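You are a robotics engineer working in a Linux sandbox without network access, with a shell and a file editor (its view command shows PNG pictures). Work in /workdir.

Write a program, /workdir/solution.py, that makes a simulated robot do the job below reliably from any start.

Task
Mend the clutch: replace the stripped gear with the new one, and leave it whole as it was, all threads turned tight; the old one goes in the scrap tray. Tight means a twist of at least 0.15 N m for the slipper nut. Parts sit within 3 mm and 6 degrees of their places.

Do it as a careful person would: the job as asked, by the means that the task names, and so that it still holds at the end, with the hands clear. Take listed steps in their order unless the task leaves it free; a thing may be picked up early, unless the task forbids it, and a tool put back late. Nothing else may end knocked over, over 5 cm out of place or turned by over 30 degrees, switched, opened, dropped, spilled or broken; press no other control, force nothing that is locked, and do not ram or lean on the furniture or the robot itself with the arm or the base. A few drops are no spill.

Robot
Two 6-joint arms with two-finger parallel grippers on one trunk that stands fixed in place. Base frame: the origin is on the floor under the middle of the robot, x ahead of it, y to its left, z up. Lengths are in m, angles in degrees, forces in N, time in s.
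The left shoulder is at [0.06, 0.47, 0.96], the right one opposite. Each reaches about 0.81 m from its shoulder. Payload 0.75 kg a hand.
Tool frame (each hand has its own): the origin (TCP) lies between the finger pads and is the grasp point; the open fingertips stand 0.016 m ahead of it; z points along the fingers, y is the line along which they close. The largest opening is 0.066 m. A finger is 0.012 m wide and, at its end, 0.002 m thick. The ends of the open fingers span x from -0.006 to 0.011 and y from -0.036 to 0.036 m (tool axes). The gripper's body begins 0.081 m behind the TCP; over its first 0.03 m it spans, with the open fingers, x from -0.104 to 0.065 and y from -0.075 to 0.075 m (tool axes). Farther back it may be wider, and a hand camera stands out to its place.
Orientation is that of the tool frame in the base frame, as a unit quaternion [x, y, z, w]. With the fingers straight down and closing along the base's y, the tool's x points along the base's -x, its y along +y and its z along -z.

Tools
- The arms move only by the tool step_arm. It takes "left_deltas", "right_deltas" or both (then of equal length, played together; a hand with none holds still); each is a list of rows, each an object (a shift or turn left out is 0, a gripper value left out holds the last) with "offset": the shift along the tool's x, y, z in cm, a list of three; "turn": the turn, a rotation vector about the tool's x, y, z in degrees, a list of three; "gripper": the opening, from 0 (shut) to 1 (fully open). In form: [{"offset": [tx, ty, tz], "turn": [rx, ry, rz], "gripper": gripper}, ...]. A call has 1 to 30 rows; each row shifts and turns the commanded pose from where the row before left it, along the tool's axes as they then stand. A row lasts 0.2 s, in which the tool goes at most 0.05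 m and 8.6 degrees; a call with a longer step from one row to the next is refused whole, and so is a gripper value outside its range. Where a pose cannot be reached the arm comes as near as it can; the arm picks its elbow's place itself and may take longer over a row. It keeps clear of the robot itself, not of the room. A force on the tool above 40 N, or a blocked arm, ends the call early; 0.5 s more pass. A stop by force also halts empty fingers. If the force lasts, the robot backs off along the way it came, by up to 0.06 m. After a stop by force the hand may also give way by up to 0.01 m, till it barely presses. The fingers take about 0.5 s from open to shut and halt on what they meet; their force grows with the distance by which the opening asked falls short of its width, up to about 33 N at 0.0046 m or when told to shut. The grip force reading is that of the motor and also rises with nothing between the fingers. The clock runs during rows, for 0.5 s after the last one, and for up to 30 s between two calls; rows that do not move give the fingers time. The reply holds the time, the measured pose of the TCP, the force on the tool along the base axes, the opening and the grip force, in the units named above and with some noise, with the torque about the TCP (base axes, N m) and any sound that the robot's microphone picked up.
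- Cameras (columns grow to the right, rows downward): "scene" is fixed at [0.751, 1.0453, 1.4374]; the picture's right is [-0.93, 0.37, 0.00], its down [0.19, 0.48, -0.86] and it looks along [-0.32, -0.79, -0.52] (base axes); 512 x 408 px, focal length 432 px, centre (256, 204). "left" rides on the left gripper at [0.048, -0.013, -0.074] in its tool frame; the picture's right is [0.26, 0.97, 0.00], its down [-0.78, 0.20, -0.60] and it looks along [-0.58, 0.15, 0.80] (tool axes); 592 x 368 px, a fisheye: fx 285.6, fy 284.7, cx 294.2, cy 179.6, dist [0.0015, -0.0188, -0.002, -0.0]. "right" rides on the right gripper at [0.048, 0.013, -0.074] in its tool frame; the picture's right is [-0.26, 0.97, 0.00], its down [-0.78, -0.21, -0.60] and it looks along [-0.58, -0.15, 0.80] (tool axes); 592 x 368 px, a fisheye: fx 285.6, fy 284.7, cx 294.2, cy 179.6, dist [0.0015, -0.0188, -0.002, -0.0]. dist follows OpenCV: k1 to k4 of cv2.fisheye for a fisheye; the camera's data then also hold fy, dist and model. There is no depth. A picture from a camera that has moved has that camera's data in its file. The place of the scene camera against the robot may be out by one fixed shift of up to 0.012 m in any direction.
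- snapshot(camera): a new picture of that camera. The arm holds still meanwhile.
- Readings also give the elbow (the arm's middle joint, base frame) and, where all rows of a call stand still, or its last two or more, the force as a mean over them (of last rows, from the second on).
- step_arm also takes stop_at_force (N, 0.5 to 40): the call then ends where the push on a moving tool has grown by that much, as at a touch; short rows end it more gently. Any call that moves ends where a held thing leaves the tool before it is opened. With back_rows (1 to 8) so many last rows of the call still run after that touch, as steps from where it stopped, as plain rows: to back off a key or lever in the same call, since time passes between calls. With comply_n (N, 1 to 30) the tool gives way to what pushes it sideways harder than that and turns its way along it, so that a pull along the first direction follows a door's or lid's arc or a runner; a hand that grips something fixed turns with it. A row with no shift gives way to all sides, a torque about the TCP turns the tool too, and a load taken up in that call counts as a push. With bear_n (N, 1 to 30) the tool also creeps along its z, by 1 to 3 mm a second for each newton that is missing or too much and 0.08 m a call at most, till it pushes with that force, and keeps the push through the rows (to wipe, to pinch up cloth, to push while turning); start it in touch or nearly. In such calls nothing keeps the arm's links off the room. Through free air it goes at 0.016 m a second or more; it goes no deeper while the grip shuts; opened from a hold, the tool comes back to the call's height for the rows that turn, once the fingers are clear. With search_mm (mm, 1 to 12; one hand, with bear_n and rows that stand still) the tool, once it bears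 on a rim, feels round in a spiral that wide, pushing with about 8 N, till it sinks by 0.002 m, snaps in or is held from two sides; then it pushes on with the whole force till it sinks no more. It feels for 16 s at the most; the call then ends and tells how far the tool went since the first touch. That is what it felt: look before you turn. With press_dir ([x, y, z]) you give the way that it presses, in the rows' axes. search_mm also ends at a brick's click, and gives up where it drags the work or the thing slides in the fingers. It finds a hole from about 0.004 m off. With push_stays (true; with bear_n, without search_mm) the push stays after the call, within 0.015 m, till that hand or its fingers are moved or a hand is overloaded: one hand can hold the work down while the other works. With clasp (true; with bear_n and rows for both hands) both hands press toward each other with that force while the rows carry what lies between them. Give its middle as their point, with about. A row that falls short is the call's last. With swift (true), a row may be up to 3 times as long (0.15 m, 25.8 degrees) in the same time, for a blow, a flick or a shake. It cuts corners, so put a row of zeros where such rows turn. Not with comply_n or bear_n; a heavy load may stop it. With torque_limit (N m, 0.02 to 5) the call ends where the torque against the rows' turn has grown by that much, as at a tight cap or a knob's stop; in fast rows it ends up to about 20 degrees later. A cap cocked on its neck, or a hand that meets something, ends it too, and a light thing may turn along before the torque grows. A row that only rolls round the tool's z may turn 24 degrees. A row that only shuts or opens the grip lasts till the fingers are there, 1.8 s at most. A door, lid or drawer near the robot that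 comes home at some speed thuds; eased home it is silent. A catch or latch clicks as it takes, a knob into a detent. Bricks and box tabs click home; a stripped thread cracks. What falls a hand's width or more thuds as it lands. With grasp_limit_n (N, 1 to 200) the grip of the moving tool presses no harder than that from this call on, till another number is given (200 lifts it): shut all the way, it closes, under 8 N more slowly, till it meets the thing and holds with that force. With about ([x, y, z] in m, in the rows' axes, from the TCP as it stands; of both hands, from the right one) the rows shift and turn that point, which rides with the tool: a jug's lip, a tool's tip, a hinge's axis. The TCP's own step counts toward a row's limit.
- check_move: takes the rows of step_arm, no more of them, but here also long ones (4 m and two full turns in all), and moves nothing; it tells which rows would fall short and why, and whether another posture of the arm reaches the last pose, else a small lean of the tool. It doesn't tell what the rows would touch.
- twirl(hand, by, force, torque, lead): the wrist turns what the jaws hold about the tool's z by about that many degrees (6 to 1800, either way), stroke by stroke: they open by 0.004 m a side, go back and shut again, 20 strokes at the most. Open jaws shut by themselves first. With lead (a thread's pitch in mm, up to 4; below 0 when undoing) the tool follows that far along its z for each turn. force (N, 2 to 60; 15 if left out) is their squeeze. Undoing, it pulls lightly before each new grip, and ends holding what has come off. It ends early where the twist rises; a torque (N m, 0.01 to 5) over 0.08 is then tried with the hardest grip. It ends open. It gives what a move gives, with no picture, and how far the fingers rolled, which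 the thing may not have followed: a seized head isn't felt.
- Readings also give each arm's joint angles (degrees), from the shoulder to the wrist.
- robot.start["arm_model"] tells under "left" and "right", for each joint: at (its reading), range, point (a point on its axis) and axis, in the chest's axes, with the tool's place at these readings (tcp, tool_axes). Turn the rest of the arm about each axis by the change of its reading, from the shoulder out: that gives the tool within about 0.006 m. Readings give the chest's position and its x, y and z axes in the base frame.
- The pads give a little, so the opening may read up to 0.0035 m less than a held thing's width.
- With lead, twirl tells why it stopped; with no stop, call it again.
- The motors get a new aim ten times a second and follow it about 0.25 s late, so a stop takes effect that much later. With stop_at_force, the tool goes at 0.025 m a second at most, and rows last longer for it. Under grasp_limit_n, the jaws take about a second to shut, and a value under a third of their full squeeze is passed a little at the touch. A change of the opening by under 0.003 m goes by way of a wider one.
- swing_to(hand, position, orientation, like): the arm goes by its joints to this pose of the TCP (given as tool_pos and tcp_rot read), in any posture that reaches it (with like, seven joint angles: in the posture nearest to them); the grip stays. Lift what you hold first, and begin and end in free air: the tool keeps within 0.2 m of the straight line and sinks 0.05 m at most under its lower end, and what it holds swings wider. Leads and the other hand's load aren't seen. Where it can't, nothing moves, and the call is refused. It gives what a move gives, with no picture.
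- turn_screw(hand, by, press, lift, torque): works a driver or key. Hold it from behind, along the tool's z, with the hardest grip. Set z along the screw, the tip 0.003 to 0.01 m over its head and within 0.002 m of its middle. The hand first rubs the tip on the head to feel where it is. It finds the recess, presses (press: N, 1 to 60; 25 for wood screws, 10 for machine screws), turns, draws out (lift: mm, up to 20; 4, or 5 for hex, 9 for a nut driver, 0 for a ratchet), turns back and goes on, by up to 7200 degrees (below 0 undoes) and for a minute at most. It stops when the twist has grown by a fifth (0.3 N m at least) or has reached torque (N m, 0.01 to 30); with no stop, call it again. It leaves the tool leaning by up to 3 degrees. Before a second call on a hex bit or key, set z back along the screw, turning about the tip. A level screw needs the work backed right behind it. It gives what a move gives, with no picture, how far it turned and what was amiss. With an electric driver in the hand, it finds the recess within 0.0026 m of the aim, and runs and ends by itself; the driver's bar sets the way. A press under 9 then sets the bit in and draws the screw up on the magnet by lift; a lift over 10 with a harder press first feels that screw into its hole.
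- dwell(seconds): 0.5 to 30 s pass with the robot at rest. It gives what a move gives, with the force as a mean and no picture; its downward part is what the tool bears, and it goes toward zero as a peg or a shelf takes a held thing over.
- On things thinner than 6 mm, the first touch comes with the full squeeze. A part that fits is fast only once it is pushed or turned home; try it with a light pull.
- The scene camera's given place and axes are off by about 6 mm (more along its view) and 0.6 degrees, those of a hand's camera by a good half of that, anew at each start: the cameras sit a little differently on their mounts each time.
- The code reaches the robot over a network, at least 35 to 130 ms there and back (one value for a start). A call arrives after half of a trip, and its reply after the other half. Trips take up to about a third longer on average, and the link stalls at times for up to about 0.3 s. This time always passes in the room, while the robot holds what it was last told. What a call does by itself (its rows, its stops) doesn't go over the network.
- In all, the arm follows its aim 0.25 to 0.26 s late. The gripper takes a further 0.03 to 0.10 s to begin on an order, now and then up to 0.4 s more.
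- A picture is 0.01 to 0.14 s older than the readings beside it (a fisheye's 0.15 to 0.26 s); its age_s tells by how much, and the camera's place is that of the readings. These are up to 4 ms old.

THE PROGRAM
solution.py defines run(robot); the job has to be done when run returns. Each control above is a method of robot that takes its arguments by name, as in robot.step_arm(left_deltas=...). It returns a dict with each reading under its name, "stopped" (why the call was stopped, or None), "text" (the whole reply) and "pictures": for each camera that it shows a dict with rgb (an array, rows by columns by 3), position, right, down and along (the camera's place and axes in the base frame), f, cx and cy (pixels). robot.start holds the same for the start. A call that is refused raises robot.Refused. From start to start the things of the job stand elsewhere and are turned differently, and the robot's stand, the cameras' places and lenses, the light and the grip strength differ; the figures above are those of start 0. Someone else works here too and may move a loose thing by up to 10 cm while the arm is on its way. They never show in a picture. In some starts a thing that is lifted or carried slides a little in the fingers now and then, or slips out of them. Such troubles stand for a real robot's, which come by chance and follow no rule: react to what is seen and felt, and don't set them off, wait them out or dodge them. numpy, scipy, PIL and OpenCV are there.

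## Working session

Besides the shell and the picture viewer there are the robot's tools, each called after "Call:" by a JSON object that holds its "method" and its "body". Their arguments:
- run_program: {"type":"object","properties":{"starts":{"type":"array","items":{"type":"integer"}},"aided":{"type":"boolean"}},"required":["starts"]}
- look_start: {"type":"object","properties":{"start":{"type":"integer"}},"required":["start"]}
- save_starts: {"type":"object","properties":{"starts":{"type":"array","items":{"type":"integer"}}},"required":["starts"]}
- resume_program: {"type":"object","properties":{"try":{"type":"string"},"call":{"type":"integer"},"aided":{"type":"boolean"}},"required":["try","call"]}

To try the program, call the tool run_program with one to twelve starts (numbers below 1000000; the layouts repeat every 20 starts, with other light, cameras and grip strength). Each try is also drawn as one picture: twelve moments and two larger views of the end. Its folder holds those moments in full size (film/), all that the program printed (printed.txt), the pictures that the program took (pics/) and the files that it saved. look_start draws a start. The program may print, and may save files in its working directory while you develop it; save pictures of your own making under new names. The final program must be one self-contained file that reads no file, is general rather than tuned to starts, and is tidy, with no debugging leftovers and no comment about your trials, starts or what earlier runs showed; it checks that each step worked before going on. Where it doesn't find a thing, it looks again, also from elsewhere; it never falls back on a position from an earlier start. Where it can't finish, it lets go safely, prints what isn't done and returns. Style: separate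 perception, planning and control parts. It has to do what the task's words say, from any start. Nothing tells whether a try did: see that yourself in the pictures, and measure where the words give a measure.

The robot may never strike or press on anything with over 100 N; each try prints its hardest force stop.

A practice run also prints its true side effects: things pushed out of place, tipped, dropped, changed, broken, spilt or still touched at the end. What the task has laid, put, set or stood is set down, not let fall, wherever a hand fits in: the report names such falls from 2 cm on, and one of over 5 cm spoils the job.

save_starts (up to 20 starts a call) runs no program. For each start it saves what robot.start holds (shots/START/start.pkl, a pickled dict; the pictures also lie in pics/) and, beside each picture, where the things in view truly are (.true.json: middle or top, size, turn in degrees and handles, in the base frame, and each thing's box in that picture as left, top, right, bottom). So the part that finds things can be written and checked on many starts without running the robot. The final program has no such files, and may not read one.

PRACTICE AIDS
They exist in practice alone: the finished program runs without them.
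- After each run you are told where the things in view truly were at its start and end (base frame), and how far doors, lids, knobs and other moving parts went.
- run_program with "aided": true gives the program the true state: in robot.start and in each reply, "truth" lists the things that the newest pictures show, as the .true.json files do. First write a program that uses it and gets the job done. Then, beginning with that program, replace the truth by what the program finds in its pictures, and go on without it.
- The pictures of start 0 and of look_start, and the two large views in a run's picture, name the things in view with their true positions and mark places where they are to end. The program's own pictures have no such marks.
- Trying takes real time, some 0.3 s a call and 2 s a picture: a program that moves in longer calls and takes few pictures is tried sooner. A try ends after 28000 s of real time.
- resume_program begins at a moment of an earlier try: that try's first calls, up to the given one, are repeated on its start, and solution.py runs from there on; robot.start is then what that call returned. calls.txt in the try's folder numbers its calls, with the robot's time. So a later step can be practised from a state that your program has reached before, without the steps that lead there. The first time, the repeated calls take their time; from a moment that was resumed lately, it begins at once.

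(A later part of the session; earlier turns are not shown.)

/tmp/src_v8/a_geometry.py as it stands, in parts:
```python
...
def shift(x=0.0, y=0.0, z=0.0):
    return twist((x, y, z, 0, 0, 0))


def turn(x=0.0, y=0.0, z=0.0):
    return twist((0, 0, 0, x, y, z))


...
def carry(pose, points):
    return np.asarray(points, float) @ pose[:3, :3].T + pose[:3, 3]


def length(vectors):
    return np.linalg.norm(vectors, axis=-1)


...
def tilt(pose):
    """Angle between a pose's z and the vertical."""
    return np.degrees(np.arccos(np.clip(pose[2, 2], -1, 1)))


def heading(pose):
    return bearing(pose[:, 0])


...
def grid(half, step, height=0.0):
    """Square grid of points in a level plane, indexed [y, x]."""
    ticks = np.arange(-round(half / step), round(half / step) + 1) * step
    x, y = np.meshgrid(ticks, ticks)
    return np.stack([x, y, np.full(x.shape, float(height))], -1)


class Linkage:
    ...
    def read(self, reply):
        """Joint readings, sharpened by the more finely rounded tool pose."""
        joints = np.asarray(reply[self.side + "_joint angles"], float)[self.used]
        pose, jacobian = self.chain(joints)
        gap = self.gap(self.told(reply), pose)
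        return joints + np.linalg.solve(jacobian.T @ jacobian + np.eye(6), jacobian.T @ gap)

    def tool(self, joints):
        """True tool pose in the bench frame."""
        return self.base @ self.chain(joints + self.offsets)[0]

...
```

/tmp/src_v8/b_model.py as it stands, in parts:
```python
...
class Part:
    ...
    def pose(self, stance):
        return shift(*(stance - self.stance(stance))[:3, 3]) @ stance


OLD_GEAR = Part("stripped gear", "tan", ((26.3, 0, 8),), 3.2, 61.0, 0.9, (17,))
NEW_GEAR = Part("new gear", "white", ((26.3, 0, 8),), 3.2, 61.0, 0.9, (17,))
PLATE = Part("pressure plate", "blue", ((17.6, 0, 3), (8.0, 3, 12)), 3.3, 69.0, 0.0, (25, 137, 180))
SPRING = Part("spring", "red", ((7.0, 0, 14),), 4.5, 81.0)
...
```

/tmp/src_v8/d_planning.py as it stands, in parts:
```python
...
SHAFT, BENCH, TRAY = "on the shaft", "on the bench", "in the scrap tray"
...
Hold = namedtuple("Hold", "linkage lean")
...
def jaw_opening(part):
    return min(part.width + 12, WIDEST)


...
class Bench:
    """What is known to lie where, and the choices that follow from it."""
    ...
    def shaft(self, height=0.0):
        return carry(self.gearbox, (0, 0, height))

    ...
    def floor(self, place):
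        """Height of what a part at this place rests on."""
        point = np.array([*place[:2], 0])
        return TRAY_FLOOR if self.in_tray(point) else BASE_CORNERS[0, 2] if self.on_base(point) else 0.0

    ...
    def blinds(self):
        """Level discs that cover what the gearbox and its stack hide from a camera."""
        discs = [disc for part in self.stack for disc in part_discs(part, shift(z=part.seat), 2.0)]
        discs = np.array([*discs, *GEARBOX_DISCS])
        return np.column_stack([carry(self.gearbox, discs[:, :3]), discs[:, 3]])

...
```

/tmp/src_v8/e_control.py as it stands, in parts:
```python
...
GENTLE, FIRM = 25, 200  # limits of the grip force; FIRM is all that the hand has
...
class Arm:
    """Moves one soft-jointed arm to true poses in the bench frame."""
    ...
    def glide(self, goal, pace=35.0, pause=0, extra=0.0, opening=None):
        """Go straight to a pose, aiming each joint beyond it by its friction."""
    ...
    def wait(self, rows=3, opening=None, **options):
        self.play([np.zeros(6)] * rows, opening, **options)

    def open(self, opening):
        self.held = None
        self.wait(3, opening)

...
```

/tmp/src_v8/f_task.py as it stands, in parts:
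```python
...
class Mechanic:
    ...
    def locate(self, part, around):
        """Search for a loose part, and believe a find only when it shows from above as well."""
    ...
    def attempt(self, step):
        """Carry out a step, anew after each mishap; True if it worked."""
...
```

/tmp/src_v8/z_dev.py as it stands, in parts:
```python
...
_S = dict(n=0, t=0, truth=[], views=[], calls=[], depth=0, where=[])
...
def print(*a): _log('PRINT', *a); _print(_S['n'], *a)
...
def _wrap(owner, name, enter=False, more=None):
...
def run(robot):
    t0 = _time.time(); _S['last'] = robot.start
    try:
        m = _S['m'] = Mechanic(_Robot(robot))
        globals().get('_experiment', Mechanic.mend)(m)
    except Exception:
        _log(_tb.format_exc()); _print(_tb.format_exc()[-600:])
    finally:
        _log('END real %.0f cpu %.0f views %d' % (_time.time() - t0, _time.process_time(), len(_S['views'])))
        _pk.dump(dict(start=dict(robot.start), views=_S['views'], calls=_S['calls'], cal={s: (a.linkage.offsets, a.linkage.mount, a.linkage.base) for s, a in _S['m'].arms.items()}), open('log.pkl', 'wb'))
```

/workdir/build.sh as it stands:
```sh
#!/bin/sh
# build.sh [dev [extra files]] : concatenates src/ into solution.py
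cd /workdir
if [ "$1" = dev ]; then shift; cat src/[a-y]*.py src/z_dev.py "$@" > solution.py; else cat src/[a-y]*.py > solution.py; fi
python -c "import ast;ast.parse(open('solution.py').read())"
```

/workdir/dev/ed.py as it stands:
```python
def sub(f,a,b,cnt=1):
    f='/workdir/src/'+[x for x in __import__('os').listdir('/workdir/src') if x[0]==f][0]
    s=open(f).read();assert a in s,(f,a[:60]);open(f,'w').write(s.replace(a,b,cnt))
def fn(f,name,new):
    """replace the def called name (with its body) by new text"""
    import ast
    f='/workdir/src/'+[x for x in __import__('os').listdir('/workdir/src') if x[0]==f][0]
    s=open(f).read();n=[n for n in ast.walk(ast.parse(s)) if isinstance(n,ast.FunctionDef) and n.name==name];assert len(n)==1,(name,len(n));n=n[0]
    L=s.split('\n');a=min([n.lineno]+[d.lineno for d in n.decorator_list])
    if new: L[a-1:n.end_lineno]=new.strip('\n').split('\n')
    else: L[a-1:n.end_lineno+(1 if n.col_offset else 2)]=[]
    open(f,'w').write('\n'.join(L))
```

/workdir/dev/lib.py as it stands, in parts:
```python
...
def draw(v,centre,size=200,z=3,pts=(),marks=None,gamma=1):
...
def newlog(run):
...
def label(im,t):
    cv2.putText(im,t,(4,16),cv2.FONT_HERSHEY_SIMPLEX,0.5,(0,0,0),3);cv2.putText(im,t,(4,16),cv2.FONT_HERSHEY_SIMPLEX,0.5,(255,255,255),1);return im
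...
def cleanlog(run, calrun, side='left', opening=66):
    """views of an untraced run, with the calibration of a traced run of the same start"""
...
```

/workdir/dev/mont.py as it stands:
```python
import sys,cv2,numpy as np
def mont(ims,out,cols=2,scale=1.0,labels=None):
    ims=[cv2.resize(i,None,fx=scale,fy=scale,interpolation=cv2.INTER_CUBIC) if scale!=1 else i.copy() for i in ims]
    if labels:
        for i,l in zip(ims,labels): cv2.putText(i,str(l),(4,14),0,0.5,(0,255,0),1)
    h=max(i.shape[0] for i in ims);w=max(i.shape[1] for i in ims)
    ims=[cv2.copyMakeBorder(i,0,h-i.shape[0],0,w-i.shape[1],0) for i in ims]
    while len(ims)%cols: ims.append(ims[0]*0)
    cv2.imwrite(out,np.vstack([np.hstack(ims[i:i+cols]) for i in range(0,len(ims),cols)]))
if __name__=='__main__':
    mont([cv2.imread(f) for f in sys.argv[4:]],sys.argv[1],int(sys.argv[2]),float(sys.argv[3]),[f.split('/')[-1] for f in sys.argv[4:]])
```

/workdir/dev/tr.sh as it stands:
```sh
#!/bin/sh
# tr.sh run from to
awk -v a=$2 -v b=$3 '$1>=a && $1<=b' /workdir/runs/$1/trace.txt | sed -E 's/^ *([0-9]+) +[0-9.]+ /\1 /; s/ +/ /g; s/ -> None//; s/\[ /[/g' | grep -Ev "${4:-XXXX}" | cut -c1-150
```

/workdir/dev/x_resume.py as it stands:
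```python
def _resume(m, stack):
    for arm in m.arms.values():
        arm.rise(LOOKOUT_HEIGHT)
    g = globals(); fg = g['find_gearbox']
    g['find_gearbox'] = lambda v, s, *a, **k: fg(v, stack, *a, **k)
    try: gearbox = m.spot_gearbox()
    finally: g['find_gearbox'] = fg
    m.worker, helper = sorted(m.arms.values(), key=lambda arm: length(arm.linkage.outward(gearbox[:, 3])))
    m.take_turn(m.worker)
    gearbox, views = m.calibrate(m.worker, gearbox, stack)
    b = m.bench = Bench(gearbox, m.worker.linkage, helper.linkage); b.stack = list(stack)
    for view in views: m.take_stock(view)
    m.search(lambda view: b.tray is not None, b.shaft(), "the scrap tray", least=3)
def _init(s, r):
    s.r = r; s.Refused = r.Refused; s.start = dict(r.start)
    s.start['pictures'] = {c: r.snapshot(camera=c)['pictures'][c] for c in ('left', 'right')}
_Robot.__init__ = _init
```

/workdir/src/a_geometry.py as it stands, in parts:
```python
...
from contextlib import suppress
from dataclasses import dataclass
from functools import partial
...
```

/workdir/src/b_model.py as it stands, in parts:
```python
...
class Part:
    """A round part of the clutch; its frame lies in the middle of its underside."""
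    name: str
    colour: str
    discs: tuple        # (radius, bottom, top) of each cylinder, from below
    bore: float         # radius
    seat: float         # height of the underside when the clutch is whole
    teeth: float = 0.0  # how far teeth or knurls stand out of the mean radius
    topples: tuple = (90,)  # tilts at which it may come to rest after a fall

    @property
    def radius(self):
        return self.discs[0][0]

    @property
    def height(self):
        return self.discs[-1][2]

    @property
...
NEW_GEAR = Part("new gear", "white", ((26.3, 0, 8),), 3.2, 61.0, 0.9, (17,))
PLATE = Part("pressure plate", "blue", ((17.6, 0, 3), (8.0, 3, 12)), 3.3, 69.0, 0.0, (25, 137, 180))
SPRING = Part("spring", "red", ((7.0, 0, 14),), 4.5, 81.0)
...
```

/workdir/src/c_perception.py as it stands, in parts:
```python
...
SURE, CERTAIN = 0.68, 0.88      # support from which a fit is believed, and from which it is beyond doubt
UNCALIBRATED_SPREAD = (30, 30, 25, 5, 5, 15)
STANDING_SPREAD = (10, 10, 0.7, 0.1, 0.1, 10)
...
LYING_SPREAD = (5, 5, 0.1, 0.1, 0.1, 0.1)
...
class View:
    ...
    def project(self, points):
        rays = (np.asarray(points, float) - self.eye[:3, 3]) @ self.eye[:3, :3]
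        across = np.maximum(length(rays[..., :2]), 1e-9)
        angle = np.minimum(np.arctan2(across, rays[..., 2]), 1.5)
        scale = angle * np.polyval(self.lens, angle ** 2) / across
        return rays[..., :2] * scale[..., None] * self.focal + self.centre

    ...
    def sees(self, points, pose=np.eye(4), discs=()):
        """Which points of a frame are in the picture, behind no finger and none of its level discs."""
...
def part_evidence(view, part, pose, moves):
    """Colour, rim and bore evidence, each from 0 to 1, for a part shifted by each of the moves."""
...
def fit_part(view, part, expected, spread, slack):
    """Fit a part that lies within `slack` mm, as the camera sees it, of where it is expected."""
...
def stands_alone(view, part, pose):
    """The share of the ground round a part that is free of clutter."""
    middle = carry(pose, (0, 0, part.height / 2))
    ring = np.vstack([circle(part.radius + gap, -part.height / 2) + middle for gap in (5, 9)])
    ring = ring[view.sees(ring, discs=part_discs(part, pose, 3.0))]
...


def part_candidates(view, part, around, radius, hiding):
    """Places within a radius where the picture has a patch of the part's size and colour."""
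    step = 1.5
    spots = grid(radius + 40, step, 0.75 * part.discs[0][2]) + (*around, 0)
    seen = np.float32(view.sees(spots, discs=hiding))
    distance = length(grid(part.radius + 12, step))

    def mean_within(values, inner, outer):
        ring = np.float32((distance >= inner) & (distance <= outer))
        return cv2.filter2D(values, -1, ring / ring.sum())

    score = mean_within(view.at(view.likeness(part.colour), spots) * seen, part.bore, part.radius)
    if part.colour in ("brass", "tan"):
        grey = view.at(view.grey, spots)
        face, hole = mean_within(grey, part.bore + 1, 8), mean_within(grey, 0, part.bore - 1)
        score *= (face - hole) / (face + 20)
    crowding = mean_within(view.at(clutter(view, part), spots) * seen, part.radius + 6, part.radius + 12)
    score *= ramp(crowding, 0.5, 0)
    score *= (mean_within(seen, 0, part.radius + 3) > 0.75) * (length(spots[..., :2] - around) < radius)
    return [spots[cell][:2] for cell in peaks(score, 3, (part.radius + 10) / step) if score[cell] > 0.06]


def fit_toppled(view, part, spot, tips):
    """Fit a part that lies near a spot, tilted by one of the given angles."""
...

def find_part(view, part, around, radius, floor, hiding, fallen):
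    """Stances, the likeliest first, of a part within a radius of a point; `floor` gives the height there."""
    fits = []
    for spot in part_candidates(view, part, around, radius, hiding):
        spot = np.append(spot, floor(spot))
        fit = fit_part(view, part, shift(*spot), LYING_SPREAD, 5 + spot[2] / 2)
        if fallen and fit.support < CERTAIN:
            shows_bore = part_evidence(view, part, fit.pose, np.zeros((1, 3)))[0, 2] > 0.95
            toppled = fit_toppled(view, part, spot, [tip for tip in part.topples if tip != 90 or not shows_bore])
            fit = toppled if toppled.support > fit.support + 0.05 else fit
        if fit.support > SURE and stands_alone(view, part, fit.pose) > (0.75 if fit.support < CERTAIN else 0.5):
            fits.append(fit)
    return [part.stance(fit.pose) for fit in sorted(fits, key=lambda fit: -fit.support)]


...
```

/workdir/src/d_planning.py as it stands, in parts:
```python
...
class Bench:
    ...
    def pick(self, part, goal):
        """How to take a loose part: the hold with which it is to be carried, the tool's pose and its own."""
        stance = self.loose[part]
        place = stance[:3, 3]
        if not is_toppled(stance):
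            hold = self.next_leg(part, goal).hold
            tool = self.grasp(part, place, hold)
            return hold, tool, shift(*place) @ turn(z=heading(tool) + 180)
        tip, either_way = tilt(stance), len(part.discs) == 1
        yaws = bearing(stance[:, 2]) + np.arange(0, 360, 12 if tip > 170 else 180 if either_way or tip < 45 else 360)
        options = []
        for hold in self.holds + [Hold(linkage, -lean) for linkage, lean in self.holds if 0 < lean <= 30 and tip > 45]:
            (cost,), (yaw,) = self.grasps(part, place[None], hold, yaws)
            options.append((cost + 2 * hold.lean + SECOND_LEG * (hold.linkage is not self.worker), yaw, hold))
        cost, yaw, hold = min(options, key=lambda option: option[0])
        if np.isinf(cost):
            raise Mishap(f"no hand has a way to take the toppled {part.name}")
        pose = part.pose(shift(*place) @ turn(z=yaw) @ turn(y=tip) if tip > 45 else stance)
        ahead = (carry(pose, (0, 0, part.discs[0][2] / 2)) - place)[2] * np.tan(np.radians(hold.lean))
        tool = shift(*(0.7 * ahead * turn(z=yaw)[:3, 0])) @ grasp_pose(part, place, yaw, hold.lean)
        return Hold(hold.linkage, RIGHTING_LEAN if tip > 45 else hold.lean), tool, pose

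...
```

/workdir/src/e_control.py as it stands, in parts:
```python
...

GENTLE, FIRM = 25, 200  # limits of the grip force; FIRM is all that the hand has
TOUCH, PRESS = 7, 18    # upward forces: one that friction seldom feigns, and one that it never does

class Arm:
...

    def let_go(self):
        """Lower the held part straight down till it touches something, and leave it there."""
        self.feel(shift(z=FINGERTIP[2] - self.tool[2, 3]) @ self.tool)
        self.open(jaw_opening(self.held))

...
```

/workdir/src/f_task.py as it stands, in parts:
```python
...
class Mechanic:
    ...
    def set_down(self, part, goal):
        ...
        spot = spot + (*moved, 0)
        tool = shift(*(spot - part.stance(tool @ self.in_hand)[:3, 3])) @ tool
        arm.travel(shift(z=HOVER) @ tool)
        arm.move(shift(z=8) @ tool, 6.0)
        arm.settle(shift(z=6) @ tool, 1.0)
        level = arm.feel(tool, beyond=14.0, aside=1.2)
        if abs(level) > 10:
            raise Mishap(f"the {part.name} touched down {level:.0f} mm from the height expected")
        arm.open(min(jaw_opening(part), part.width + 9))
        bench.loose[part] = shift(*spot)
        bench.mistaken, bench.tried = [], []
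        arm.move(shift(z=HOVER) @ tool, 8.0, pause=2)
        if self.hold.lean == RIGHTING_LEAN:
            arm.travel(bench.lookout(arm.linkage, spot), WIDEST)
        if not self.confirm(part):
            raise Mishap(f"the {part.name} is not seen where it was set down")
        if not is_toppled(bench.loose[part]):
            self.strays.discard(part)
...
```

```bash
cd /workdir && cat > /tmp/f3.py <<'EOF'
import sys; sys.path.insert(0,'/workdir/dev')
from lib import *
L,view,ns=cleanlog('031_start414','034_start414')
r=L['views'][30]; b=Bench(r['gearbox'],L['K']['left'],L['K']['right']); b.stack=[OLD_GEAR,PLATE]; b.tray=r['tray']
true=shift(432,367,0)
for n in [n for n in ns if 249<=n<=300 or 390<n<=400]:
    v=view(n); c=part_candidates(v,SPRING,v.eye[:2,3],280,b.blinds())
    o=[]
    for s in c:
        s=np.append(s,0); f=fit_part(v,SPRING,shift(*s),LYING_SPREAD,5); t=fit_toppled(v,SPRING,s,[90])
        o.append('%s up %.2f top %.2f al %.2f'%(np.int32(s[:2]),f.support,t.support,stands_alone(v,SPRING,t.pose) if t.pose is not None else -1))
    print(n,np.int32(v.eye[:3,3]),bool(v.sees(true[None,:3,3])[0]),o,[np.int32(s[:2,3]) for s in find_part(v,SPRING,v.eye[:2,3],280,b.floor,b.blinds(),True)])
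EOF
python /tmp/f3.py
```

```text
249 [343 355 236] True ['[432 366] up 0.75 top 0.94 al 0.96', '[343 168] up 0.65 top 0.72 al 0.79', '[427 150] up 0.60 top 0.74 al 0.51'] [array([433, 367], dtype=int32), array([342, 168], dtype=int32)]
251 [333 323 236] True ['[432 366] up 0.71 top 0.88 al 0.89', '[243 473] up 0.16 top 0.42 al 0.50', '[243 587] up 0.19 top 0.49 al 0.46'] [array([433, 366], dtype=int32)]
255 [428 353 145] True ['[432 367] up 0.66 top 0.78 al 0.82', '[558 601] up 0.55 top 0.60 al 0.89', '[573 578] up 0.53 top 0.53 al 0.90'] [array([431, 366], dtype=int32)]
259 [329 364 237] True ['[431 365] up 0.75 top 0.93 al 0.91', '[343 167] up 0.59 top 0.74 al 0.82', '[416 154] up 0.60 top 0.69 al 0.42'] [array([432, 366], dtype=int32), array([343, 165], dtype=int32)]
261 [458 322 236] False ['[422 146] up 0.49 top 0.67 al 0.57', '[363  59] up 0.44 top 0.73 al 0.00', '[416 256] up 0.29 top 0.38 al 0.42'] []
266 [364 326 383] True ['[433 365] up 0.75 top 0.92 al 0.93', '[229 380] up 0.18 top 0.26 al 0.78', '[240 416] up 0.24 top 0.33 al 0.90'] [array([433, 365], dtype=int32)]
268 [432 291 371] True ['[433 364] up 0.79 top 0.92 al 0.89', '[243 435] up 0.15 top 0.41 al 0.70', '[244 466] up 0.19 top 0.37 al 0.71'] [array([433, 365], dtype=int32)]
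270 [429 330 346] False ['[405  54] up 0.73 top 0.86 al 0.17', '[321  75] up 0.75 top 0.85 al 0.19', '[252 114] up 0.36 top 0.72 al 0.39'] []
273 [329 366 236] True ['[432 366] up 0.74 top 0.93 al 0.88', '[221 327] up 0.42 top 0.54 al 0.41', '[342 166] up 0.60 top 0.73 al 0.82'] [array([432, 366], dtype=int32), array([343, 166], dtype=int32)]
276 [250 313 237] True ['[429 366] up 0.75 top 0.91 al 0.57', '[388 159] up 0.66 top 0.76 al 0.46', '[237 337] up 0.29 top 0.68 al 0.27'] [array([433, 366], dtype=int32)]
280 [454 309 351] False [] []
283 [303 254 223] False ['[405  53] up 0.56 top 0.81 al 0.00', '[342 164] up 0.52 top 0.70 al 0.64', '[318  74] up 0.77 top 0.80 al 0.24'] []
286 [407 327 238] True ['[432 366] up 0.75 top 0.91 al 0.86', '[405  59] up 0.71 top 0.80 al 0.08', '[380 159] up 0.58 top 0.63 al 0.70'] [array([432, 366], dtype=int32)]
288 [333 322 235] True ['[431 366] up 0.72 top 0.90 al 0.96', '[242 474] up 0.14 top 0.44 al 0.48', '[243 586] up 0.22 top 0.52 al 0.46'] [array([432, 367], dtype=int32)]
292 [427 356 146] True ['[432 366] up 0.69 top 0.78 al 0.74', '[559 602] up 0.58 top 0.60 al 0.86', '[613 564] up 0.59 top 0.61 al 0.58'] []
296 [330 364 237] True ['[432 367] up 0.75 top 0.93 al 0.96', '[343 167] up 0.66 top 0.73 al 0.82', '[417 154] up 0.58 top 0.68 al 0.41'] [array([433, 367], dtype=int32), array([342, 165], dtype=int32)]
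298 [459 324 235] False ['[422 147] up 0.50 top 0.66 al 0.49', '[347 170] up 0.63 top 0.74 al 0.62', '[416 252] up 0.27 top 0.40 al 0.51'] []
392 [301 252 222] False ['[400  53] up 0.50 top 0.85 al 0.00', '[340 164] up 0.57 top 0.71 al 0.63', '[318  74] up 0.76 top 0.79 al 0.24'] []
395 [410 327 237] True ['[433 366] up 0.75 top 0.91 al 0.89', '[407  62] up 0.61 top 0.80 al 0.08', '[383 156] up 0.58 top 0.62 al 0.43'] [array([433, 366], dtype=int32)]
397 [334 323 235] True ['[431 365] up 0.75 top 0.90 al 0.96', '[242 476] up 0.14 top 0.46 al 0.48', '[242 587] up 0.20 top 0.52 al 0.45'] [array([432, 366], dtype=int32)]
400 [413 360 144] True ['[431 366] up 0.64 top 0.81 al 0.82', '[570 583] up 0.53 top 0.53 al 0.75', '[560 597] up 0.59 top 0.58 al 0.93'] [array([432, 366], dtype=int32)]
```

```bash
cd /workdir && python - <<'EOF'
import sys; sys.path.insert(0,'dev')
from ed import *
sub('c','''        if fit.support > SURE and stands_alone(view, part, fit.pose) > (0.75 if fit.support < CERTAIN else 0.5):
''','''        plain = fit.support >= CERTAIN or length(view.eye[:3, 3] - spot) < CLOSE_UP
        if fit.support > SURE and stands_alone(view, part, fit.pose) > (0.5 if plain else 0.75):
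''')
sub('c','''UNCALIBRATED_SPREAD =''','''CLOSE_UP = 180.0                # camera distance under which a part is hard to mistake
UNCALIBRATED_SPREAD =''')
s=open('src/z_dev.py').read().replace("start=dict(robot.start), views","start=dict(_S['m'].arm.robot.start), views");open('src/z_dev.py','w').write(s)
EOF
cat > dev/x_417.py <<'EOF'
def _experiment(m):
    _resume(m, [NEW_GEAR]); b = m.bench
    b.loose.pop(PLATE, None); m.strays.add(PLATE)
    try: m.locate(PLATE, b.loose[SPRING][:3, 3] if SPRING in b.loose else b.shaft())
    except Mishap as e: print(e)
    print({p.name: (q[:3, 3], tilt(q)) for p, q in b.loose.items()})
EOF
./build.sh dev dev/x_resume.py dev/x_417.py; sed -n 625,640p runs/031_start417/calls.txt
```

```text
625 774.1 s step_arm
626 776.5 s step_arm
627 776.6 s snapshot
628 778.6 s step_arm
629 780.2 s step_arm
630 780.3 s snapshot
631 781.3 s step_arm
632 783.3 s step_arm
633 783.3 s snapshot
634 786.0 s step_arm
635 786.1 s snapshot
636 790.2 s step_arm
637 790.2 s snapshot
638 791.9 s step_arm
639 792.9 s step_arm
640 794.9 s step_arm
```

Call:
{"method": "resume_program", "body": {"try": "031_start417", "call": 640, "aided": true}}

```text
start 417: the program ran to its end; ended at 881 s after 45 calls; force stops 0; side effects: none; picture: runs/035_start417/film.png
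truly, at the start (base frame, m): new gear middle [0.348, -0.035, 0.854], turned -29.0 degrees; pressure plate middle [0.368, 0.11, 0.925], turned -90.0 degrees; slipper spring middle [0.368, 0.11, 0.938], turned -90.0 degrees; spring retainer middle [0.368, 0.11, 0.949], turned -90.0 degrees; slipper nut middle [0.368, 0.11, 0.958], turned -90.0 degrees; stripped gear middle [0.368, 0.11, 0.915], turned -90.0 degrees; scrap tray top [0.367, -0.199, 0.854], turned -81.0 degrees; steering wheel middle [0.566, 0.256, 1.002], turned to 0.0 degrees (shut 0.0, open 35.0); gearbox middle [0.378, 0.11, 0.906], turned -90.0 degrees; scrap tray middle [0.367, -0.199, 0.86], turned -81.0 degrees; steering trim knob middle [0.607, 0.268, 1.043], turned to -0.0 degrees (shut -90.0, open 90.0); transmitter power switch middle [0.607, 0.317, 1.042], slid to 0.0 (shut 0.0, open 0.008); radio transmitter middle [0.61, 0.282, 0.966], turned -90.0 degrees; throttle trigger middle [0.61, 0.309, 0.951], turned to -0.0 degrees (shut 0.0, open 24.0); yellow-ringed spare front wheel middle [0.56, 0.15, 0.867], turned -90.0 degrees; clutch leaflet middle [0.369, 0.573, 0.983], turned -88.0 degrees
truly, at the end (base frame, m): new gear middle [0.368, 0.111, 0.915], turned 22.0 degrees; pressure plate middle [0.475, 0.111, 0.856], turned 117.0 degrees; slipper spring middle [0.452, 0.211, 0.857], turned -117.0 degrees; slipper nut middle [0.393, 0.226, 0.855], turned -110.0 degrees; stripped gear middle [0.367, -0.198, 0.858], turned -104.0 degrees; scrap tray top [0.368, -0.199, 0.854], turned -81.0 degrees; steering wheel middle [0.566, 0.256, 1.002], turned to 0.0 degrees (shut 0.0, open 35.0); steering trim knob middle [0.607, 0.268, 1.043], turned to -0.0 degrees (shut -90.0, open 90.0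); radio transmitter middle [0.61, 0.282, 0.966], turned -90.0 degrees; throttle trigger middle [0.61, 0.309, 0.951], turned to -0.0 degrees (shut 0.0, open 24.0); truing lever middle [0.626, 0.003, 1.005], turned to -0.0 degrees (shut 0.0, open 28.0); yellow-ringed spare front wheel middle [0.56, 0.15, 0.867], turned -90.0 degrees; gearbox middle [0.378, 0.11, 0.906], turned -90.0 degrees; truer switch middle [0.594, 0.054, 0.89], slid to 0.0 (shut 0.0, open 0.012); truer arbor middle [0.633, -0.02, 0.92], turned to -0.0 degrees (shut 0.0, open 360.0); tyre truer middle [0.65, -0.02, 0.91], turned -90.0 degrees
truly, parts that move: steering wheel turns from 0 (shut) to 35 (open) degrees: 0 at the start, 0 to 0 on the way, 0 at the end; steering trim knob turns from -90 (shut) to 90 (open) degrees: -0 at the start, -0 to -0 on the way, -0 at the end; transmitter power switch slides from 0 (shut) to 8 (open) mm: 0 at the start, 0 to 0 on the way, 0 at the end; throttle trigger turns from 0 (shut) to 24 (open) degrees: -0 at the start, -0 to -0 on the way, -0 at the end; truing lever turns from 0 (shut) to 28 (open) degrees: -0 at the start, -0 to -0 on the way, -0 at the end; truer arbor turns from 0 (shut) to 360 (open) degrees: -0 at the start, -0 to -0 on the way, -0 at the end; truer switch slides from 0 (shut) to 12 (open) mm: 0 at the start, 0 to 0 on the way, 0 at the end
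43 the pressure plate is nowhere to be seen
43 {'spring': (array([452.33, 215.55,  -0.01]), np.float64(0.022314768735759744)), 'slipper nut': (array([392.64, 229.54,  -0.01]), np.float64(0.003009813794820968)), 'spring retainer': (array([332.26, 229.32,   0.01]), np.float64(0.01174332913166175)), 'stripped gear': (array([584.94, 139.53,  -0.02]), np.float64(0.01879698740562365))}
```

```bash
cd /workdir && cat > /tmp/f4.py <<'EOF'
import sys; sys.path.insert(0,'/workdir/dev')
from lib import *
ims=[];cases=[]
for p in sorted(glob.glob('/workdir/runs/0[1-3]*/log.pkl')):
    run=p.split('/')[-2]
    if run<'016': continue
    L=pickle.load(open(p,'rb'))
    t=[(i,t['tilt'],t['centre'][2]) for i,v in enumerate(L['views']) for t in v['truth'] or [] if t['name']=='pressure plate' and (t.get('tilt') or 0)>15 and not v['held']]
    if t: print(run,t[:12])
L=newlog('035_start417')
for i,r in enumerate(L['views']):
    v=L['view'](i,True); c=np.array([475,115,12.])
    if r['side']=='left' and v.sees(c[None])[0] and len(ims)<10:
        ims.append(label(draw(v,v.project(c),80,3),str(i)))
mont(ims,'/tmp/m.png',5)
EOF
python /tmp/f4.py
```

```text
017_start40 [(31, 63, 0.916), (32, 63, 0.916), (34, 180, 0.856)]
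035_start417 [(0, 180, 0.856), (1, 180, 0.856), (2, 180, 0.856), (3, 180, 0.856), (4, 180, 0.856), (5, 180, 0.856), (6, 180, 0.856), (7, 180, 0.856), (8, 180, 0.856), (9, 180, 0.856), (10, 180, 0.856), (11, 180, 0.856)]
```

View /tmp/m.png

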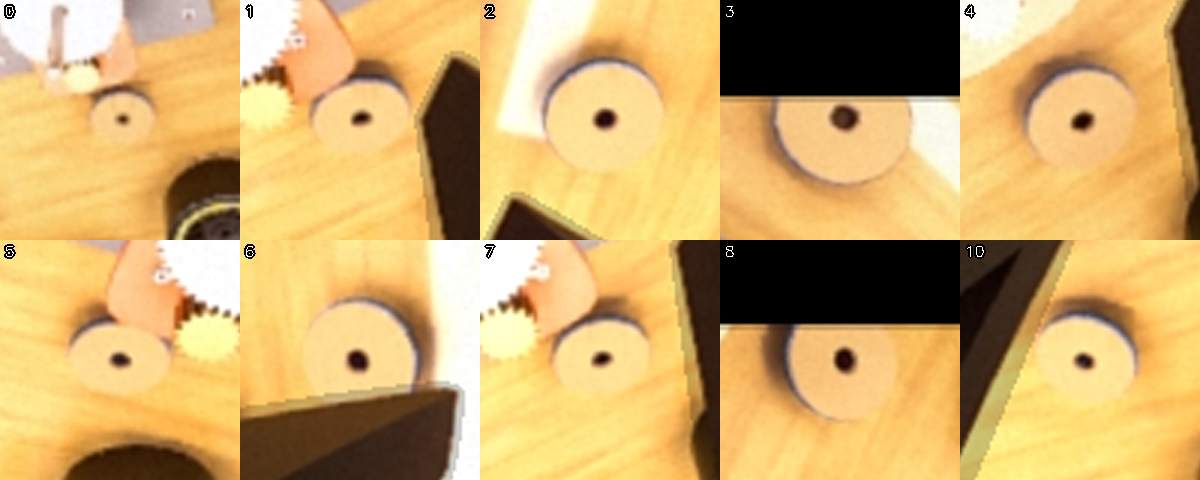

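```bash
cd /workdir && python - <<'EOF'
import sys; sys.path.insert(0,'dev')
from ed import *
sub('a','from dataclasses import dataclass','from dataclasses import dataclass, replace')
sub('b','''    topples: tuple = (90,)  # tilts at which it may come to rest after a fall
''','''    topples: tuple = (90,)  # tilts at which it may come to rest after a fall
    lining: str = None  # the colour of its underside, where that must face down
''')
sub('b','0.0, (25, 137, 180))','0.0, (25, 137), "brass")')
sub('c','''def part_candidates(view, part, around, radius, hiding):
    """Places within a radius where the picture has a patch of the part's size and colour."""
    step = 1.5
    spots = grid(radius + 40, step, 0.75 * part.discs[0][2]) + (*around, 0)''','''def part_candidates(view, part, around, radius, height, hiding):
    """Places within a radius where the picture has, at a height, a patch of the part's size and colour."""
    step = 1.5
    spots = grid(radius + 40, step, height) + (*around, 0)''')
sub('c','part_candidates(view, part, around, radius, hiding):\n        spot','part_candidates(view, part, around, radius, 0.75 * part.discs[0][2], hiding):\n        spot')
EOF
cat > /tmp/f5.py <<'EOF'
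import sys; sys.path.insert(0,'/workdir/dev')
from lib import *
from dataclasses import replace
U=replace(PLATE,colour='brass')
for run,idx in (('035_start417',range(0,18)),('017_start40',range(33,40))):
  L=newlog(run); r=L['views'][-1]; b=Bench(r['gearbox'],L['K']['left'],L['K']['right']); b.stack=[NEW_GEAR]
  for i in idx:
    if i>=len(L['views']): break
    v=L['view'](i,True); o=[]
    for s in part_candidates(v,U,v.eye[:2,3],280,12,b.blinds()):
        p=U.pose(shift(*s,0)@turn(y=180)); f=fit_part(v,U,p,LYING_SPREAD,3)
        o.append('%s %.2f %s al %.2f'%(np.int32(f.pose[:2,3]),f.support,part_evidence(v,U,f.pose,np.zeros((1,3)))[0],stands_alone(v,U,f.pose)))
    print(i,*o,sep=' | ')
EOF
python /tmp/f5.py
```

```text
0 | [396 228] 0.58 [0.99 0.44 0.45] al 1.00 | [454 213] 0.55 [0.59 0.32 0.86] al 1.00 | [330 227] 0.46 [0.68 0.15 0.96] al 1.00
1 | [391 229] 0.75 [1.   0.42 0.99] al 1.00 | [475 115] 0.89 [0.99 0.73 0.99] al 1.00 | [451 215] 0.52 [0.43 0.34 0.99] al 1.00
2 | [475 115] 0.88 [0.95 0.72 0.99] al 0.94 | [568  74] 0.58 [1.   0.27 0.73] al 1.00 | [421 178] 0.39 [0.98 0.1  0.6 ] al 1.00
3 | [341 220] 0.51 [0.88 0.22 0.7 ] al 1.00 | [393 229] 0.70 [1.   0.35 0.99] al 1.00 | [572  17] 0.59 [0.97 0.28 0.77] al 1.00
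4 | [476 115] 0.91 [0.99 0.76 0.99] al 1.00 | [392 229] 0.77 [1.   0.46 0.98] al 1.00 | [454 216] 0.49 [0.47 0.28 0.89] al 1.00
5 | [475 114] 0.86 [1.   0.64 0.99] al 1.00 | [390 226] 0.80 [1.   0.51 0.99] al 1.00 | [331 224] 0.48 [0.58 0.19 0.98] al 1.00
6 | [476 115] 0.92 [0.99 0.8  0.99] al 0.97 | [393 226] 0.77 [1.   0.46 0.99] al 1.00 | [338 213] 0.56 [0.84 0.24 0.85] al 0.96
7 | [392 229] 0.75 [1.   0.43 0.99] al 0.98 | [475 115] 0.90 [0.99 0.75 0.99] al 1.00 | [455 217] 0.52 [0.53 0.3  0.87] al 1.00
8 | [475 115] 0.91 [0.99 0.77 0.99] al 1.00 | [ 369 -189] 0.63 [1.   0.38 0.67] al 1.00 | [568   5] 0.65 [0.99 0.43 0.63] al 1.00
9 | [392 228] 0.74 [1.   0.4  0.99] al 0.97 | [454 214] 0.48 [0.48 0.25 0.9 ] al 1.00 | [286 404] 0.59 [0.94 0.26 0.83] al 0.99
10 | [475 115] 0.90 [0.95 0.77 0.99] al 1.00 | [455 217] 0.50 [0.6  0.25 0.82] al 0.96 | [393 229] 0.78 [1.   0.48 0.98] al 0.96
11 | [476 114] 0.93 [0.99 0.83 0.99] al 0.98 | [577 -14] 0.67 [0.94 0.44 0.72] al 1.00 | [301  48] 0.57 [1.   0.23 0.84] al 0.87
12 | [394 228] 0.76 [1.   0.46 0.97] al 1.00 | [476 113] 0.81 [1.   0.54 0.99] al 1.00 | [456 214] 0.57 [0.6  0.33 0.95] al 1.00
13 | [287 398] 0.67 [0.95 0.38 0.83] al 1.00 | [574  -5] 0.67 [0.98 0.39 0.79] al 1.00 | [584 118] 0.75 [1.   0.46 0.92] al 0.67
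14 | [476 114] 0.88 [1.   0.7  0.99] al 0.98 | [581 -10] 0.70 [0.91 0.54 0.69] al 1.00 | [580  71] 0.71 [0.97 0.47 0.79] al 1.00
15 | [455 218] 0.52 [0.6  0.28 0.81] al 1.00 | [393 230] 0.77 [1.   0.46 0.97] al 0.89 | [414 177] 0.51 [0.99 0.16 0.85] al 0.90
16 | [392 229] 0.72 [1.   0.39 0.98] al 1.00 | [331 228] 0.48 [0.65 0.18 0.95] al 1.00 | [291 393] 0.64 [0.89 0.43 0.68] al 1.00
17 | [571  -9] 0.64 [0.99 0.39 0.66] al 1.00 | [604 166] 0.68 [0.92 0.39 0.88] al 0.61 | [572 116] 0.69 [0.96 0.42 0.8 ] al 0.65
33 | [345  85] 0.61 [0.51 0.57 0.8 ] al 1.00 | [360 234] 0.57 [1.   0.29 0.67] al 1.00 | [527 129] 0.73 [0.98 0.48 0.83] al 1.00
34 | [239 164] 0.48 [1.   0.11 0.99] al 1.00 | [215 203] 0.98 [1.   0.94 0.99] al 0.88 | [344  85] 0.58 [0.58 0.4  0.86] al 0.90
```

```bash
cd /workdir && python - <<'EOF'
import sys; sys.path.insert(0,'dev')
from ed import *
sub('c','''def find_part(view, part,''','''def fit_upturned(view, part, around, radius, floor, hiding):
    """Believable fits of a part that lies upside down within a radius of a point, showing its lining."""
    lined = replace(part, colour=part.lining)
    fits = [fit_part(view, lined, part.pose(shift(*spot, floor(spot)) @ turn(y=180)), LYING_SPREAD, 3 + floor(spot))
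            for spot in part_candidates(view, lined, around, radius, part.height, hiding)]
    return [fit for fit in fits if fit.support > 0.78]


def find_part(view, part,''')
sub('c','''    fits = []
    for spot in part_candidates(view, part, around, radius, 0.75''','''    fits = fit_upturned(view, part, around, radius, floor, hiding) if fallen and part.lining else []
    for spot in part_candidates(view, part, around, radius, 0.75''')
sub('d','''        options = []
        for hold in self.holds + [Hold(linkage, -lean) for linkage, lean in self.holds if 0 < lean <= 30 and tip > 45]:''','''        options, farthest = [], 40 if tip > 100 else 30 if tip > 45 else 0
        for hold in self.holds + [Hold(linkage, -lean) for linkage, lean in self.holds if 0 < lean <= farthest]:''')
sub('e','''GENTLE, FIRM = 25, 200  # limits of the grip force; FIRM is all that the hand has
TOUCH, PRESS = 7, 18    # upward''','''LOOSE, GENTLE, FIRM = 4, 25, 200    # limits of the grip force; FIRM is all that the hand has
TOUCH, PRESS = 7, 18                # upward''')
sub('e','''    def let_go(self):''','''    def swivel(self):
        """Lay the held disc, which stands on its rim, over backward: it turns between the loosened fingers."""
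        start, radius = self.tool, self.held.radius
        self.wait(3, 0.0, grasp_limit_n=LOOSE)
        for angle in range(0, 61, 15):
            arc = carry(turn(z=heading(start)) @ turn(y=angle), (0, 0, radius)) - (0, 0, radius + 2)
            self.glide(shift(*arc) @ start, 3.0)

    def let_go(self):''')
sub('f','''        arm.open(min(jaw_opening(part), part.width + 9))
''','''        if part.lining and tilt(tool @ self.in_hand) > 70:
            arm.swivel()
        arm.open(min(jaw_opening(part), part.width + 9))
''')
EOF
cat > dev/x_417.py <<'EOF'
def _tilt(part):
    name = {'spring': 'slipper spring'}.get(part.name, part.name)
    return [(t['tilt'], t['centre']) for t in _S['truth'] if t['name'] == name]
_gl = Arm.glide
def _g2(a, *r, **k):
    out = _gl(a, *r, **k)
    if 'swivel' in _S['where']:
        a.view(); print('  swivel', _tilt(PLATE), a.tool[:3, 3], r[0][:3, 3], a.push, a.opening, _S['last'][a.side + '_grip_force'])
    return out
Arm.glide = _g2; _wrap(Arm, 'swivel', True)
def _experiment(m):
    _resume(m, [NEW_GEAR]); b = m.bench
    b.loose.pop(PLATE, None); m.strays.add(PLATE)
    m.attempt(partial(m.bring, PLATE, BENCH))
    print({p.name: (q[:3, 3], tilt(q)) for p, q in b.loose.items()})
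EOF
./build.sh dev dev/x_resume.py dev/x_417.py
```

```text
(no output)
```

Call:
{"method": "resume_program", "body": {"try": "031_start417", "call": 640, "aided": true}}

```text
start 417: the program ran to its end; ended at 5354 s after 3775 calls; force stops 0; side effects: none; picture: runs/036_start417/film.png
truly, at the start (base frame, m): new gear middle [0.348, -0.035, 0.854], turned -29.0 degrees; pressure plate middle [0.368, 0.11, 0.925], turned -90.0 degrees; slipper spring middle [0.368, 0.11, 0.938], turned -90.0 degrees; spring retainer middle [0.368, 0.11, 0.949], turned -90.0 degrees; slipper nut middle [0.368, 0.11, 0.958], turned -90.0 degrees; stripped gear middle [0.368, 0.11, 0.915], turned -90.0 degrees; scrap tray top [0.367, -0.199, 0.854], turned -81.0 degrees; steering wheel middle [0.566, 0.256, 1.002], turned to 0.0 degrees (shut 0.0, open 35.0); gearbox middle [0.378, 0.11, 0.906], turned -90.0 degrees; scrap tray middle [0.367, -0.199, 0.86], turned -81.0 degrees; steering trim knob middle [0.607, 0.268, 1.043], turned to -0.0 degrees (shut -90.0, open 90.0); transmitter power switch middle [0.607, 0.317, 1.042], slid to 0.0 (shut 0.0, open 0.008); radio transmitter middle [0.61, 0.282, 0.966], turned -90.0 degrees; throttle trigger middle [0.61, 0.309, 0.951], turned to -0.0 degrees (shut 0.0, open 24.0); yellow-ringed spare front wheel middle [0.56, 0.15, 0.867], turned -90.0 degrees; clutch leaflet middle [0.369, 0.573, 0.983], turned -88.0 degrees
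truly, at the end (base frame, m): new gear middle [0.368, 0.111, 0.915], turned 22.0 degrees; pressure plate middle [0.388, 0.003, 0.856], turned 151.0 degrees; slipper spring middle [0.452, 0.211, 0.857], turned -117.0 degrees; spring retainer middle [0.333, 0.226, 0.854], turned -116.0 degrees; slipper nut middle [0.393, 0.226, 0.855], turned -110.0 degrees; stripped gear middle [0.367, -0.198, 0.858], turned -104.0 degrees; scrap tray top [0.368, -0.199, 0.854], turned -81.0 degrees; gearbox middle [0.378, 0.11, 0.906], turned -90.0 degrees; scrap tray middle [0.368, -0.199, 0.86], turned -81.0 degrees; yellow-ringed spare front wheel middle [0.56, 0.15, 0.867], turned -90.0 degrees; truing lever middle [0.626, 0.003, 1.005], turned to -0.0 degrees (shut 0.0, open 28.0); steering wheel middle [0.566, 0.256, 1.002], turned to 0.0 degrees (shut 0.0, open 35.0); truer arbor middle [0.633, -0.02, 0.92], turned to -0.0 degrees (shut 0.0, open 360.0); tyre truer middle [0.65, -0.02, 0.91], turned -90.0 degrees; steering trim knob middle [0.607, 0.268, 1.043], turned to -0.0 degrees (shut -90.0, open 90.0); radio transmitter middle [0.61, 0.282, 0.966], turned -90.0 degrees
truly, parts that move: steering wheel turns from 0 (shut) to 35 (open) degrees: 0 at the start, 0 to 0 on the way, 0 at the end; steering trim knob turns from -90 (shut) to 90 (open) degrees: -0 at the start, -0 to -0 on the way, -0 at the end; transmitter power switch slides from 0 (shut) to 8 (open) mm: 0 at the start, 0 to 0 on the way, 0 at the end; throttle trigger turns from 0 (shut) to 24 (open) degrees: -0 at the start, -0 to -0 on the way, -0 at the end; truing lever turns from 0 (shut) to 28 (open) degrees: -0 at the start, -0 to -0 on the way, -0 at the end; truer arbor turns from 0 (shut) to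 360 (open) degrees: -0 at the start, -0 to -0 on the way, -0 at the end; truer switch slides from 0 (shut) to 12 (open) mm: 0 at the start, 0 to 0 on the way, 0 at the end
.25] [364.7    5.13   8.15] 8.6 34.8 5.0
3589   swivel [(144, [0.384, 0.0, 0.859])] [380.3    3.18  18.35] [379.22   3.32  16.63] 3.1 34.8 5.2
3591   swivel [(141, [0.383, 0.0, 0.859])] [379.48   3.16  18.18] [374.66   3.28  16.03] 0.4 34.8 5.1
3593   swivel [(140, [0.381, 0.002, 0.86])] [377.48   4.51  17.93] [370.42   3.24  14.27] 0.7 34.6 4.6
3595   swivel [(140, [0.38, 0.002, 0.86])] [376.77   4.49  17.85] [366.77   3.21  11.48] 2.6 34.6 4.4
3597   swivel [(140, [0.38, 0.002, 0.86])] [375.65   4.51  17.35] [363.97   3.18   7.83] 8.6 34.6 5.1
3653   swivel [(141, [0.384, 0.001, 0.86])] [379.72   3.63  20.65] [379.14   4.13  18.63] 2.9 34.6 5.2
3655   swivel [(140, [0.384, 0.001, 0.86])] [379.42   3.8   20.67] [374.58   4.12  18.03] 0.6 34.6 4.5
3657   swivel [(140, [0.383, 0.002, 0.86])] [378.23   4.83  20.59] [370.34   4.1   16.27] 0.5 34.6 5.0
3659   swivel [(140, [0.382, 0.002, 0.86])] [376.99   5.22  19.51] [366.69   4.1   13.48] 2.8 34.8 5.3
3661   swivel [(140, [0.381, 0.003, 0.86])] [375.2    5.48  18.42] [363.89   4.09   9.83] 5.7 34.8 5.2
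3703   swivel [(180, [0.39, 0.001, 0.856])] [379.74   3.58  19.71] [379.53   2.08  17.58] 1.9 34.6 4.1
3705   swivel [(180, [0.388, -0.001, 0.856])] [378.12   2.44  19.62] [374.97   2.08  16.98] 2.6 34.6 4.7
3707   swivel [(180, [0.388, 0.0, 0.856])] [377.31   2.78  19.54] [370.73   2.09  15.23] 1.1 34.6 4.6
3709   swivel [(180, [0.387, 0.0, 0.856])] [376.5    3.42  17.96] [367.08   2.1   12.43] 3.2 34.6 4.7
3711   swivel [(180, [0.386, 0.001, 0.856])] [375.66   3.3   17.2 ] [364.29   2.1    8.78] 6.8 34.6 4.7
3759   swivel [(141, [0.383, -0.001, 0.861])] [379.02   2.23  19.72] [378.43   3.34  16.72] 1.9 34.6 4.9
3761   swivel [(140, [0.382, 0.001, 0.86])] [378.3    4.    18.56] [373.88   3.32  16.12] 0.9 34.6 5.3
3763   swivel [(140, [0.381, 0.002, 0.86])] [377.61   4.7   18.37] [369.63   3.3   14.36] 1.3 34.6 4.8
3765   swivel [(140, [0.381, 0.002, 0.86])] [377.4    4.77  18.3 ] [365.99   3.29  11.56] 3.6 34.6 5.1
3767   swivel [(140, [0.38, 0.002, 0.86])] [375.87   5.36  17.41] [363.19   3.27   7.92] 7.8 34.6 5.2
3773 Setback: the pressure plate does not get on the bench.
3773 {'spring': (array([446.88, 206.54,   0.  ]), np.float64(0.018923860753269465)), 'slipper nut': (array([393.58, 228.88,  -0.01]), np.float64(0.001596804385002584)), 'spring retainer': (array([332.81, 228.8 ,   0.02]), np.float64(0.00506074658462482)), 'pressure plate': (array([389.75,   5.37,  -0.04]), np.float64(179.97552810954474))}
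```

```bash
cd /workdir; dev/tr.sh 036_start417 22 150 'take_stock' | head -75; grep -c 'swivel \[' runs/036_start417/printed.txt; grep -o 'swivel \[([0-9]*' runs/036_start417/printed.txt | awk 'NR%5==1' | cut -d'(' -f2 | tr '\n' ' '; grep Setback runs/036_start417/printed.txt | cut -d' ' -f2- | sort | uniq -c
```

```text
22 > bring pressure plate on the bench
22 > recover pressure plate
25 track_gearbox v10 -> True [0] [369.39 112.33 -0.1 0.04 0.02 0.6 ] [369.42 112.26 112.9 ]
25 sight_on_shaft v10 pressure plate -> -0.06 [0] False
25 > locate pressure plate [382.47 194.52 163.76]
25 > search [382.47 194.52 163.76] the pressure plate
30 confirm pressure plate -> True [1] [476.42 113.8 -0.05] t179 a-177
30 > take_from_bench pressure plate on the bench
33 confirm pressure plate -> True [1] [477.01 114.29 -0.09] t179 a-160
38 settle left [481.19 115.77 20.29] 1.00 [4] [-0.07 -1.04 -1.11 -0.21 -0.15 -0.1 ]
43 feel left [481.19 115.77 15.84] -> 1.11 [5] [0.64 -0.62 1.34 -0.08 -0.11 0.2 ]
46 settle left [481.19 115.77 17.4 ] 0.60 0.90 [3] [-0.56 0.27 0.6 0.12 0.18 -0.13]
47 seize pressure plate left/45 [481.19 115.77 17.4 ] [4] [3.45 0. 5.77 0.15 169.96 0.22] o=34.8
48 > set_down pressure plate on the bench
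52 TRUTH v14 pressure plate [481. 138. 146.] tilt 124
52 held v14 [-0.18 0.35 -0.08 0.32 1.02] 0.00 o=34.8
56 settle left [483.5 140.09 28.66] 1.00 [2] [0.1 0.73 0.51 0.04 0.23 0.23]
69 feel left [483.5 140.09 22.66] -> -2.70 [13] [-1.05 -0.7 -1.62 -0.13 0.13 -0.19]
69 > swivel left
72 TRUTH v15 pressure plate [485. 128. 12.] tilt 141
72 PRINT swivel [(141, [0.485, 0.128, 0.862])] [483.74 139.12 22.22] [482.44 139.39 19.04] 1.1 35.0 5.6
74 TRUTH v16 pressure plate [481. 130. 10.] tilt 141
74 PRINT swivel [(141, [0.481, 0.13, 0.86])] [479.87 141.37 19.36] [481.04 143.72 18.44] -1.5 35.0 4.6
76 TRUTH v17 pressure plate [479. 133. 10.] tilt 141
76 PRINT swivel [(141, [0.479, 0.133, 0.86])] [478.26 144.83 19.19] [479.73 147.76 16.68] -0.1 34.8 4.5
78 PRINT swivel [(141, [0.479, 0.133, 0.86])] [477.41 145.34 18.23] [478.6 151.23 13.88] 2.8 34.6 4.2
80 PRINT swivel [(141, [0.478, 0.134, 0.86])] [477.36 145.81 18.14] [477.74 153.89 10.24] 6.3 34.6 4.0
86 TRUTH v20 pressure plate [482. 126. 6.] tilt 180
86 confirm pressure plate -> True [1] [484.36 129.62 -0.04] t179 a157
86 > take_from_bench pressure plate on the bench
89 confirm pressure plate -> True [1] [483.85 129.91 -0.06] t179 a-105
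97 settle left [483.58 125.48 20.32] 1.00 [3] [0.1 -0.82 1.39 0.08 -0.11 -0.01]
102 feel left [483.58 125.48 15.87] -> 0.84 [5] [-0.21 -0.48 0.84 0.05 -0.13 0.01]
102 settle left [483.58 125.48 17.17] 0.60 0.90 [0] [-0.21 -0.48 -0.45 0.05 -0.13 0.01]
103 seize pressure plate left/45 [483.58 125.48 17.17] [1] [4.51 0. 5.96 -0.13 170.17 0.61] o=34.0
104 > set_down pressure plate on the bench
108 TRUTH v22 pressure plate [480. 134. 142.] tilt 126
108 held v22 [1.8 -0.39 0.31 -0.01 -1.3 ] 0.00 o=34.0
110 settle left [483.7 139.5 29.52] 1.00 [0] [0.7 0.52 0.71 -0.22 0.09 -0.31]
124 feel left [483.7 139.5 23.52] -> 0.50 [14] [-0.93 -1.78 1.08 -0.07 0.11 -0.26]
124 > swivel left
127 TRUTH v23 pressure plate [484. 125. 10.] tilt 141
127 PRINT swivel [(141, [0.484, 0.125, 0.86])] [483.07 137.28 24.88] [482.77 137.73 22.59] 2.4 34.6 4.6
129 TRUTH v24 pressure plate [481. 127. 10.] tilt 141
129 PRINT swivel [(141, [0.481, 0.127, 0.86])] [480.42 139.15 24.5 ] [481.37 142.06 21.99] -1.0 34.6 5.0
131 PRINT swivel [(140, [0.481, 0.128, 0.86])] [479.91 140.14 24.33] [480.07 146.1 20.23] 0.5 34.6 5.4
133 TRUTH v26 pressure plate [480. 130. 10.] tilt 140
133 PRINT swivel [(140, [0.48, 0.13, 0.86])] [478.53 142.28 23.75] [478.95 149.57 17.44] 2.5 34.6 4.9
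135 PRINT swivel [(140, [0.479, 0.131, 0.86])] [477.81 144.64 21.69] [478.09 152.23 13.79] 7.4 34.8 5.5
141 TRUTH v28 pressure plate [481. 124. 6.] tilt 180
141 confirm pressure plate -> True [1] [482.43 127.03 -0.04] t179 a148
141 > take_from_bench pressure plate on the bench
144 confirm pressure plate -> True [1] [483.02 126.92 -0.08] t179 a55
150 settle left [482.19 122.56 20.3 ] 1.00 [4] [0.1 0.8 -1.25 0.28 0.09 0.04]
320
141 141 125 141 142 142 141 141 141 145 143 142 145 144 142 141 141 141 146 140 146 143 146 144 147 143 141 143 137 143 147 143 141 142 141 142 143 141 141 142 137 140 142 140 143 142 141 136 141 143 137 141 142 137 141 142 140 145 141 142 144 141 180 141       8 Setback: the pressure plate does not get on the bench.
```

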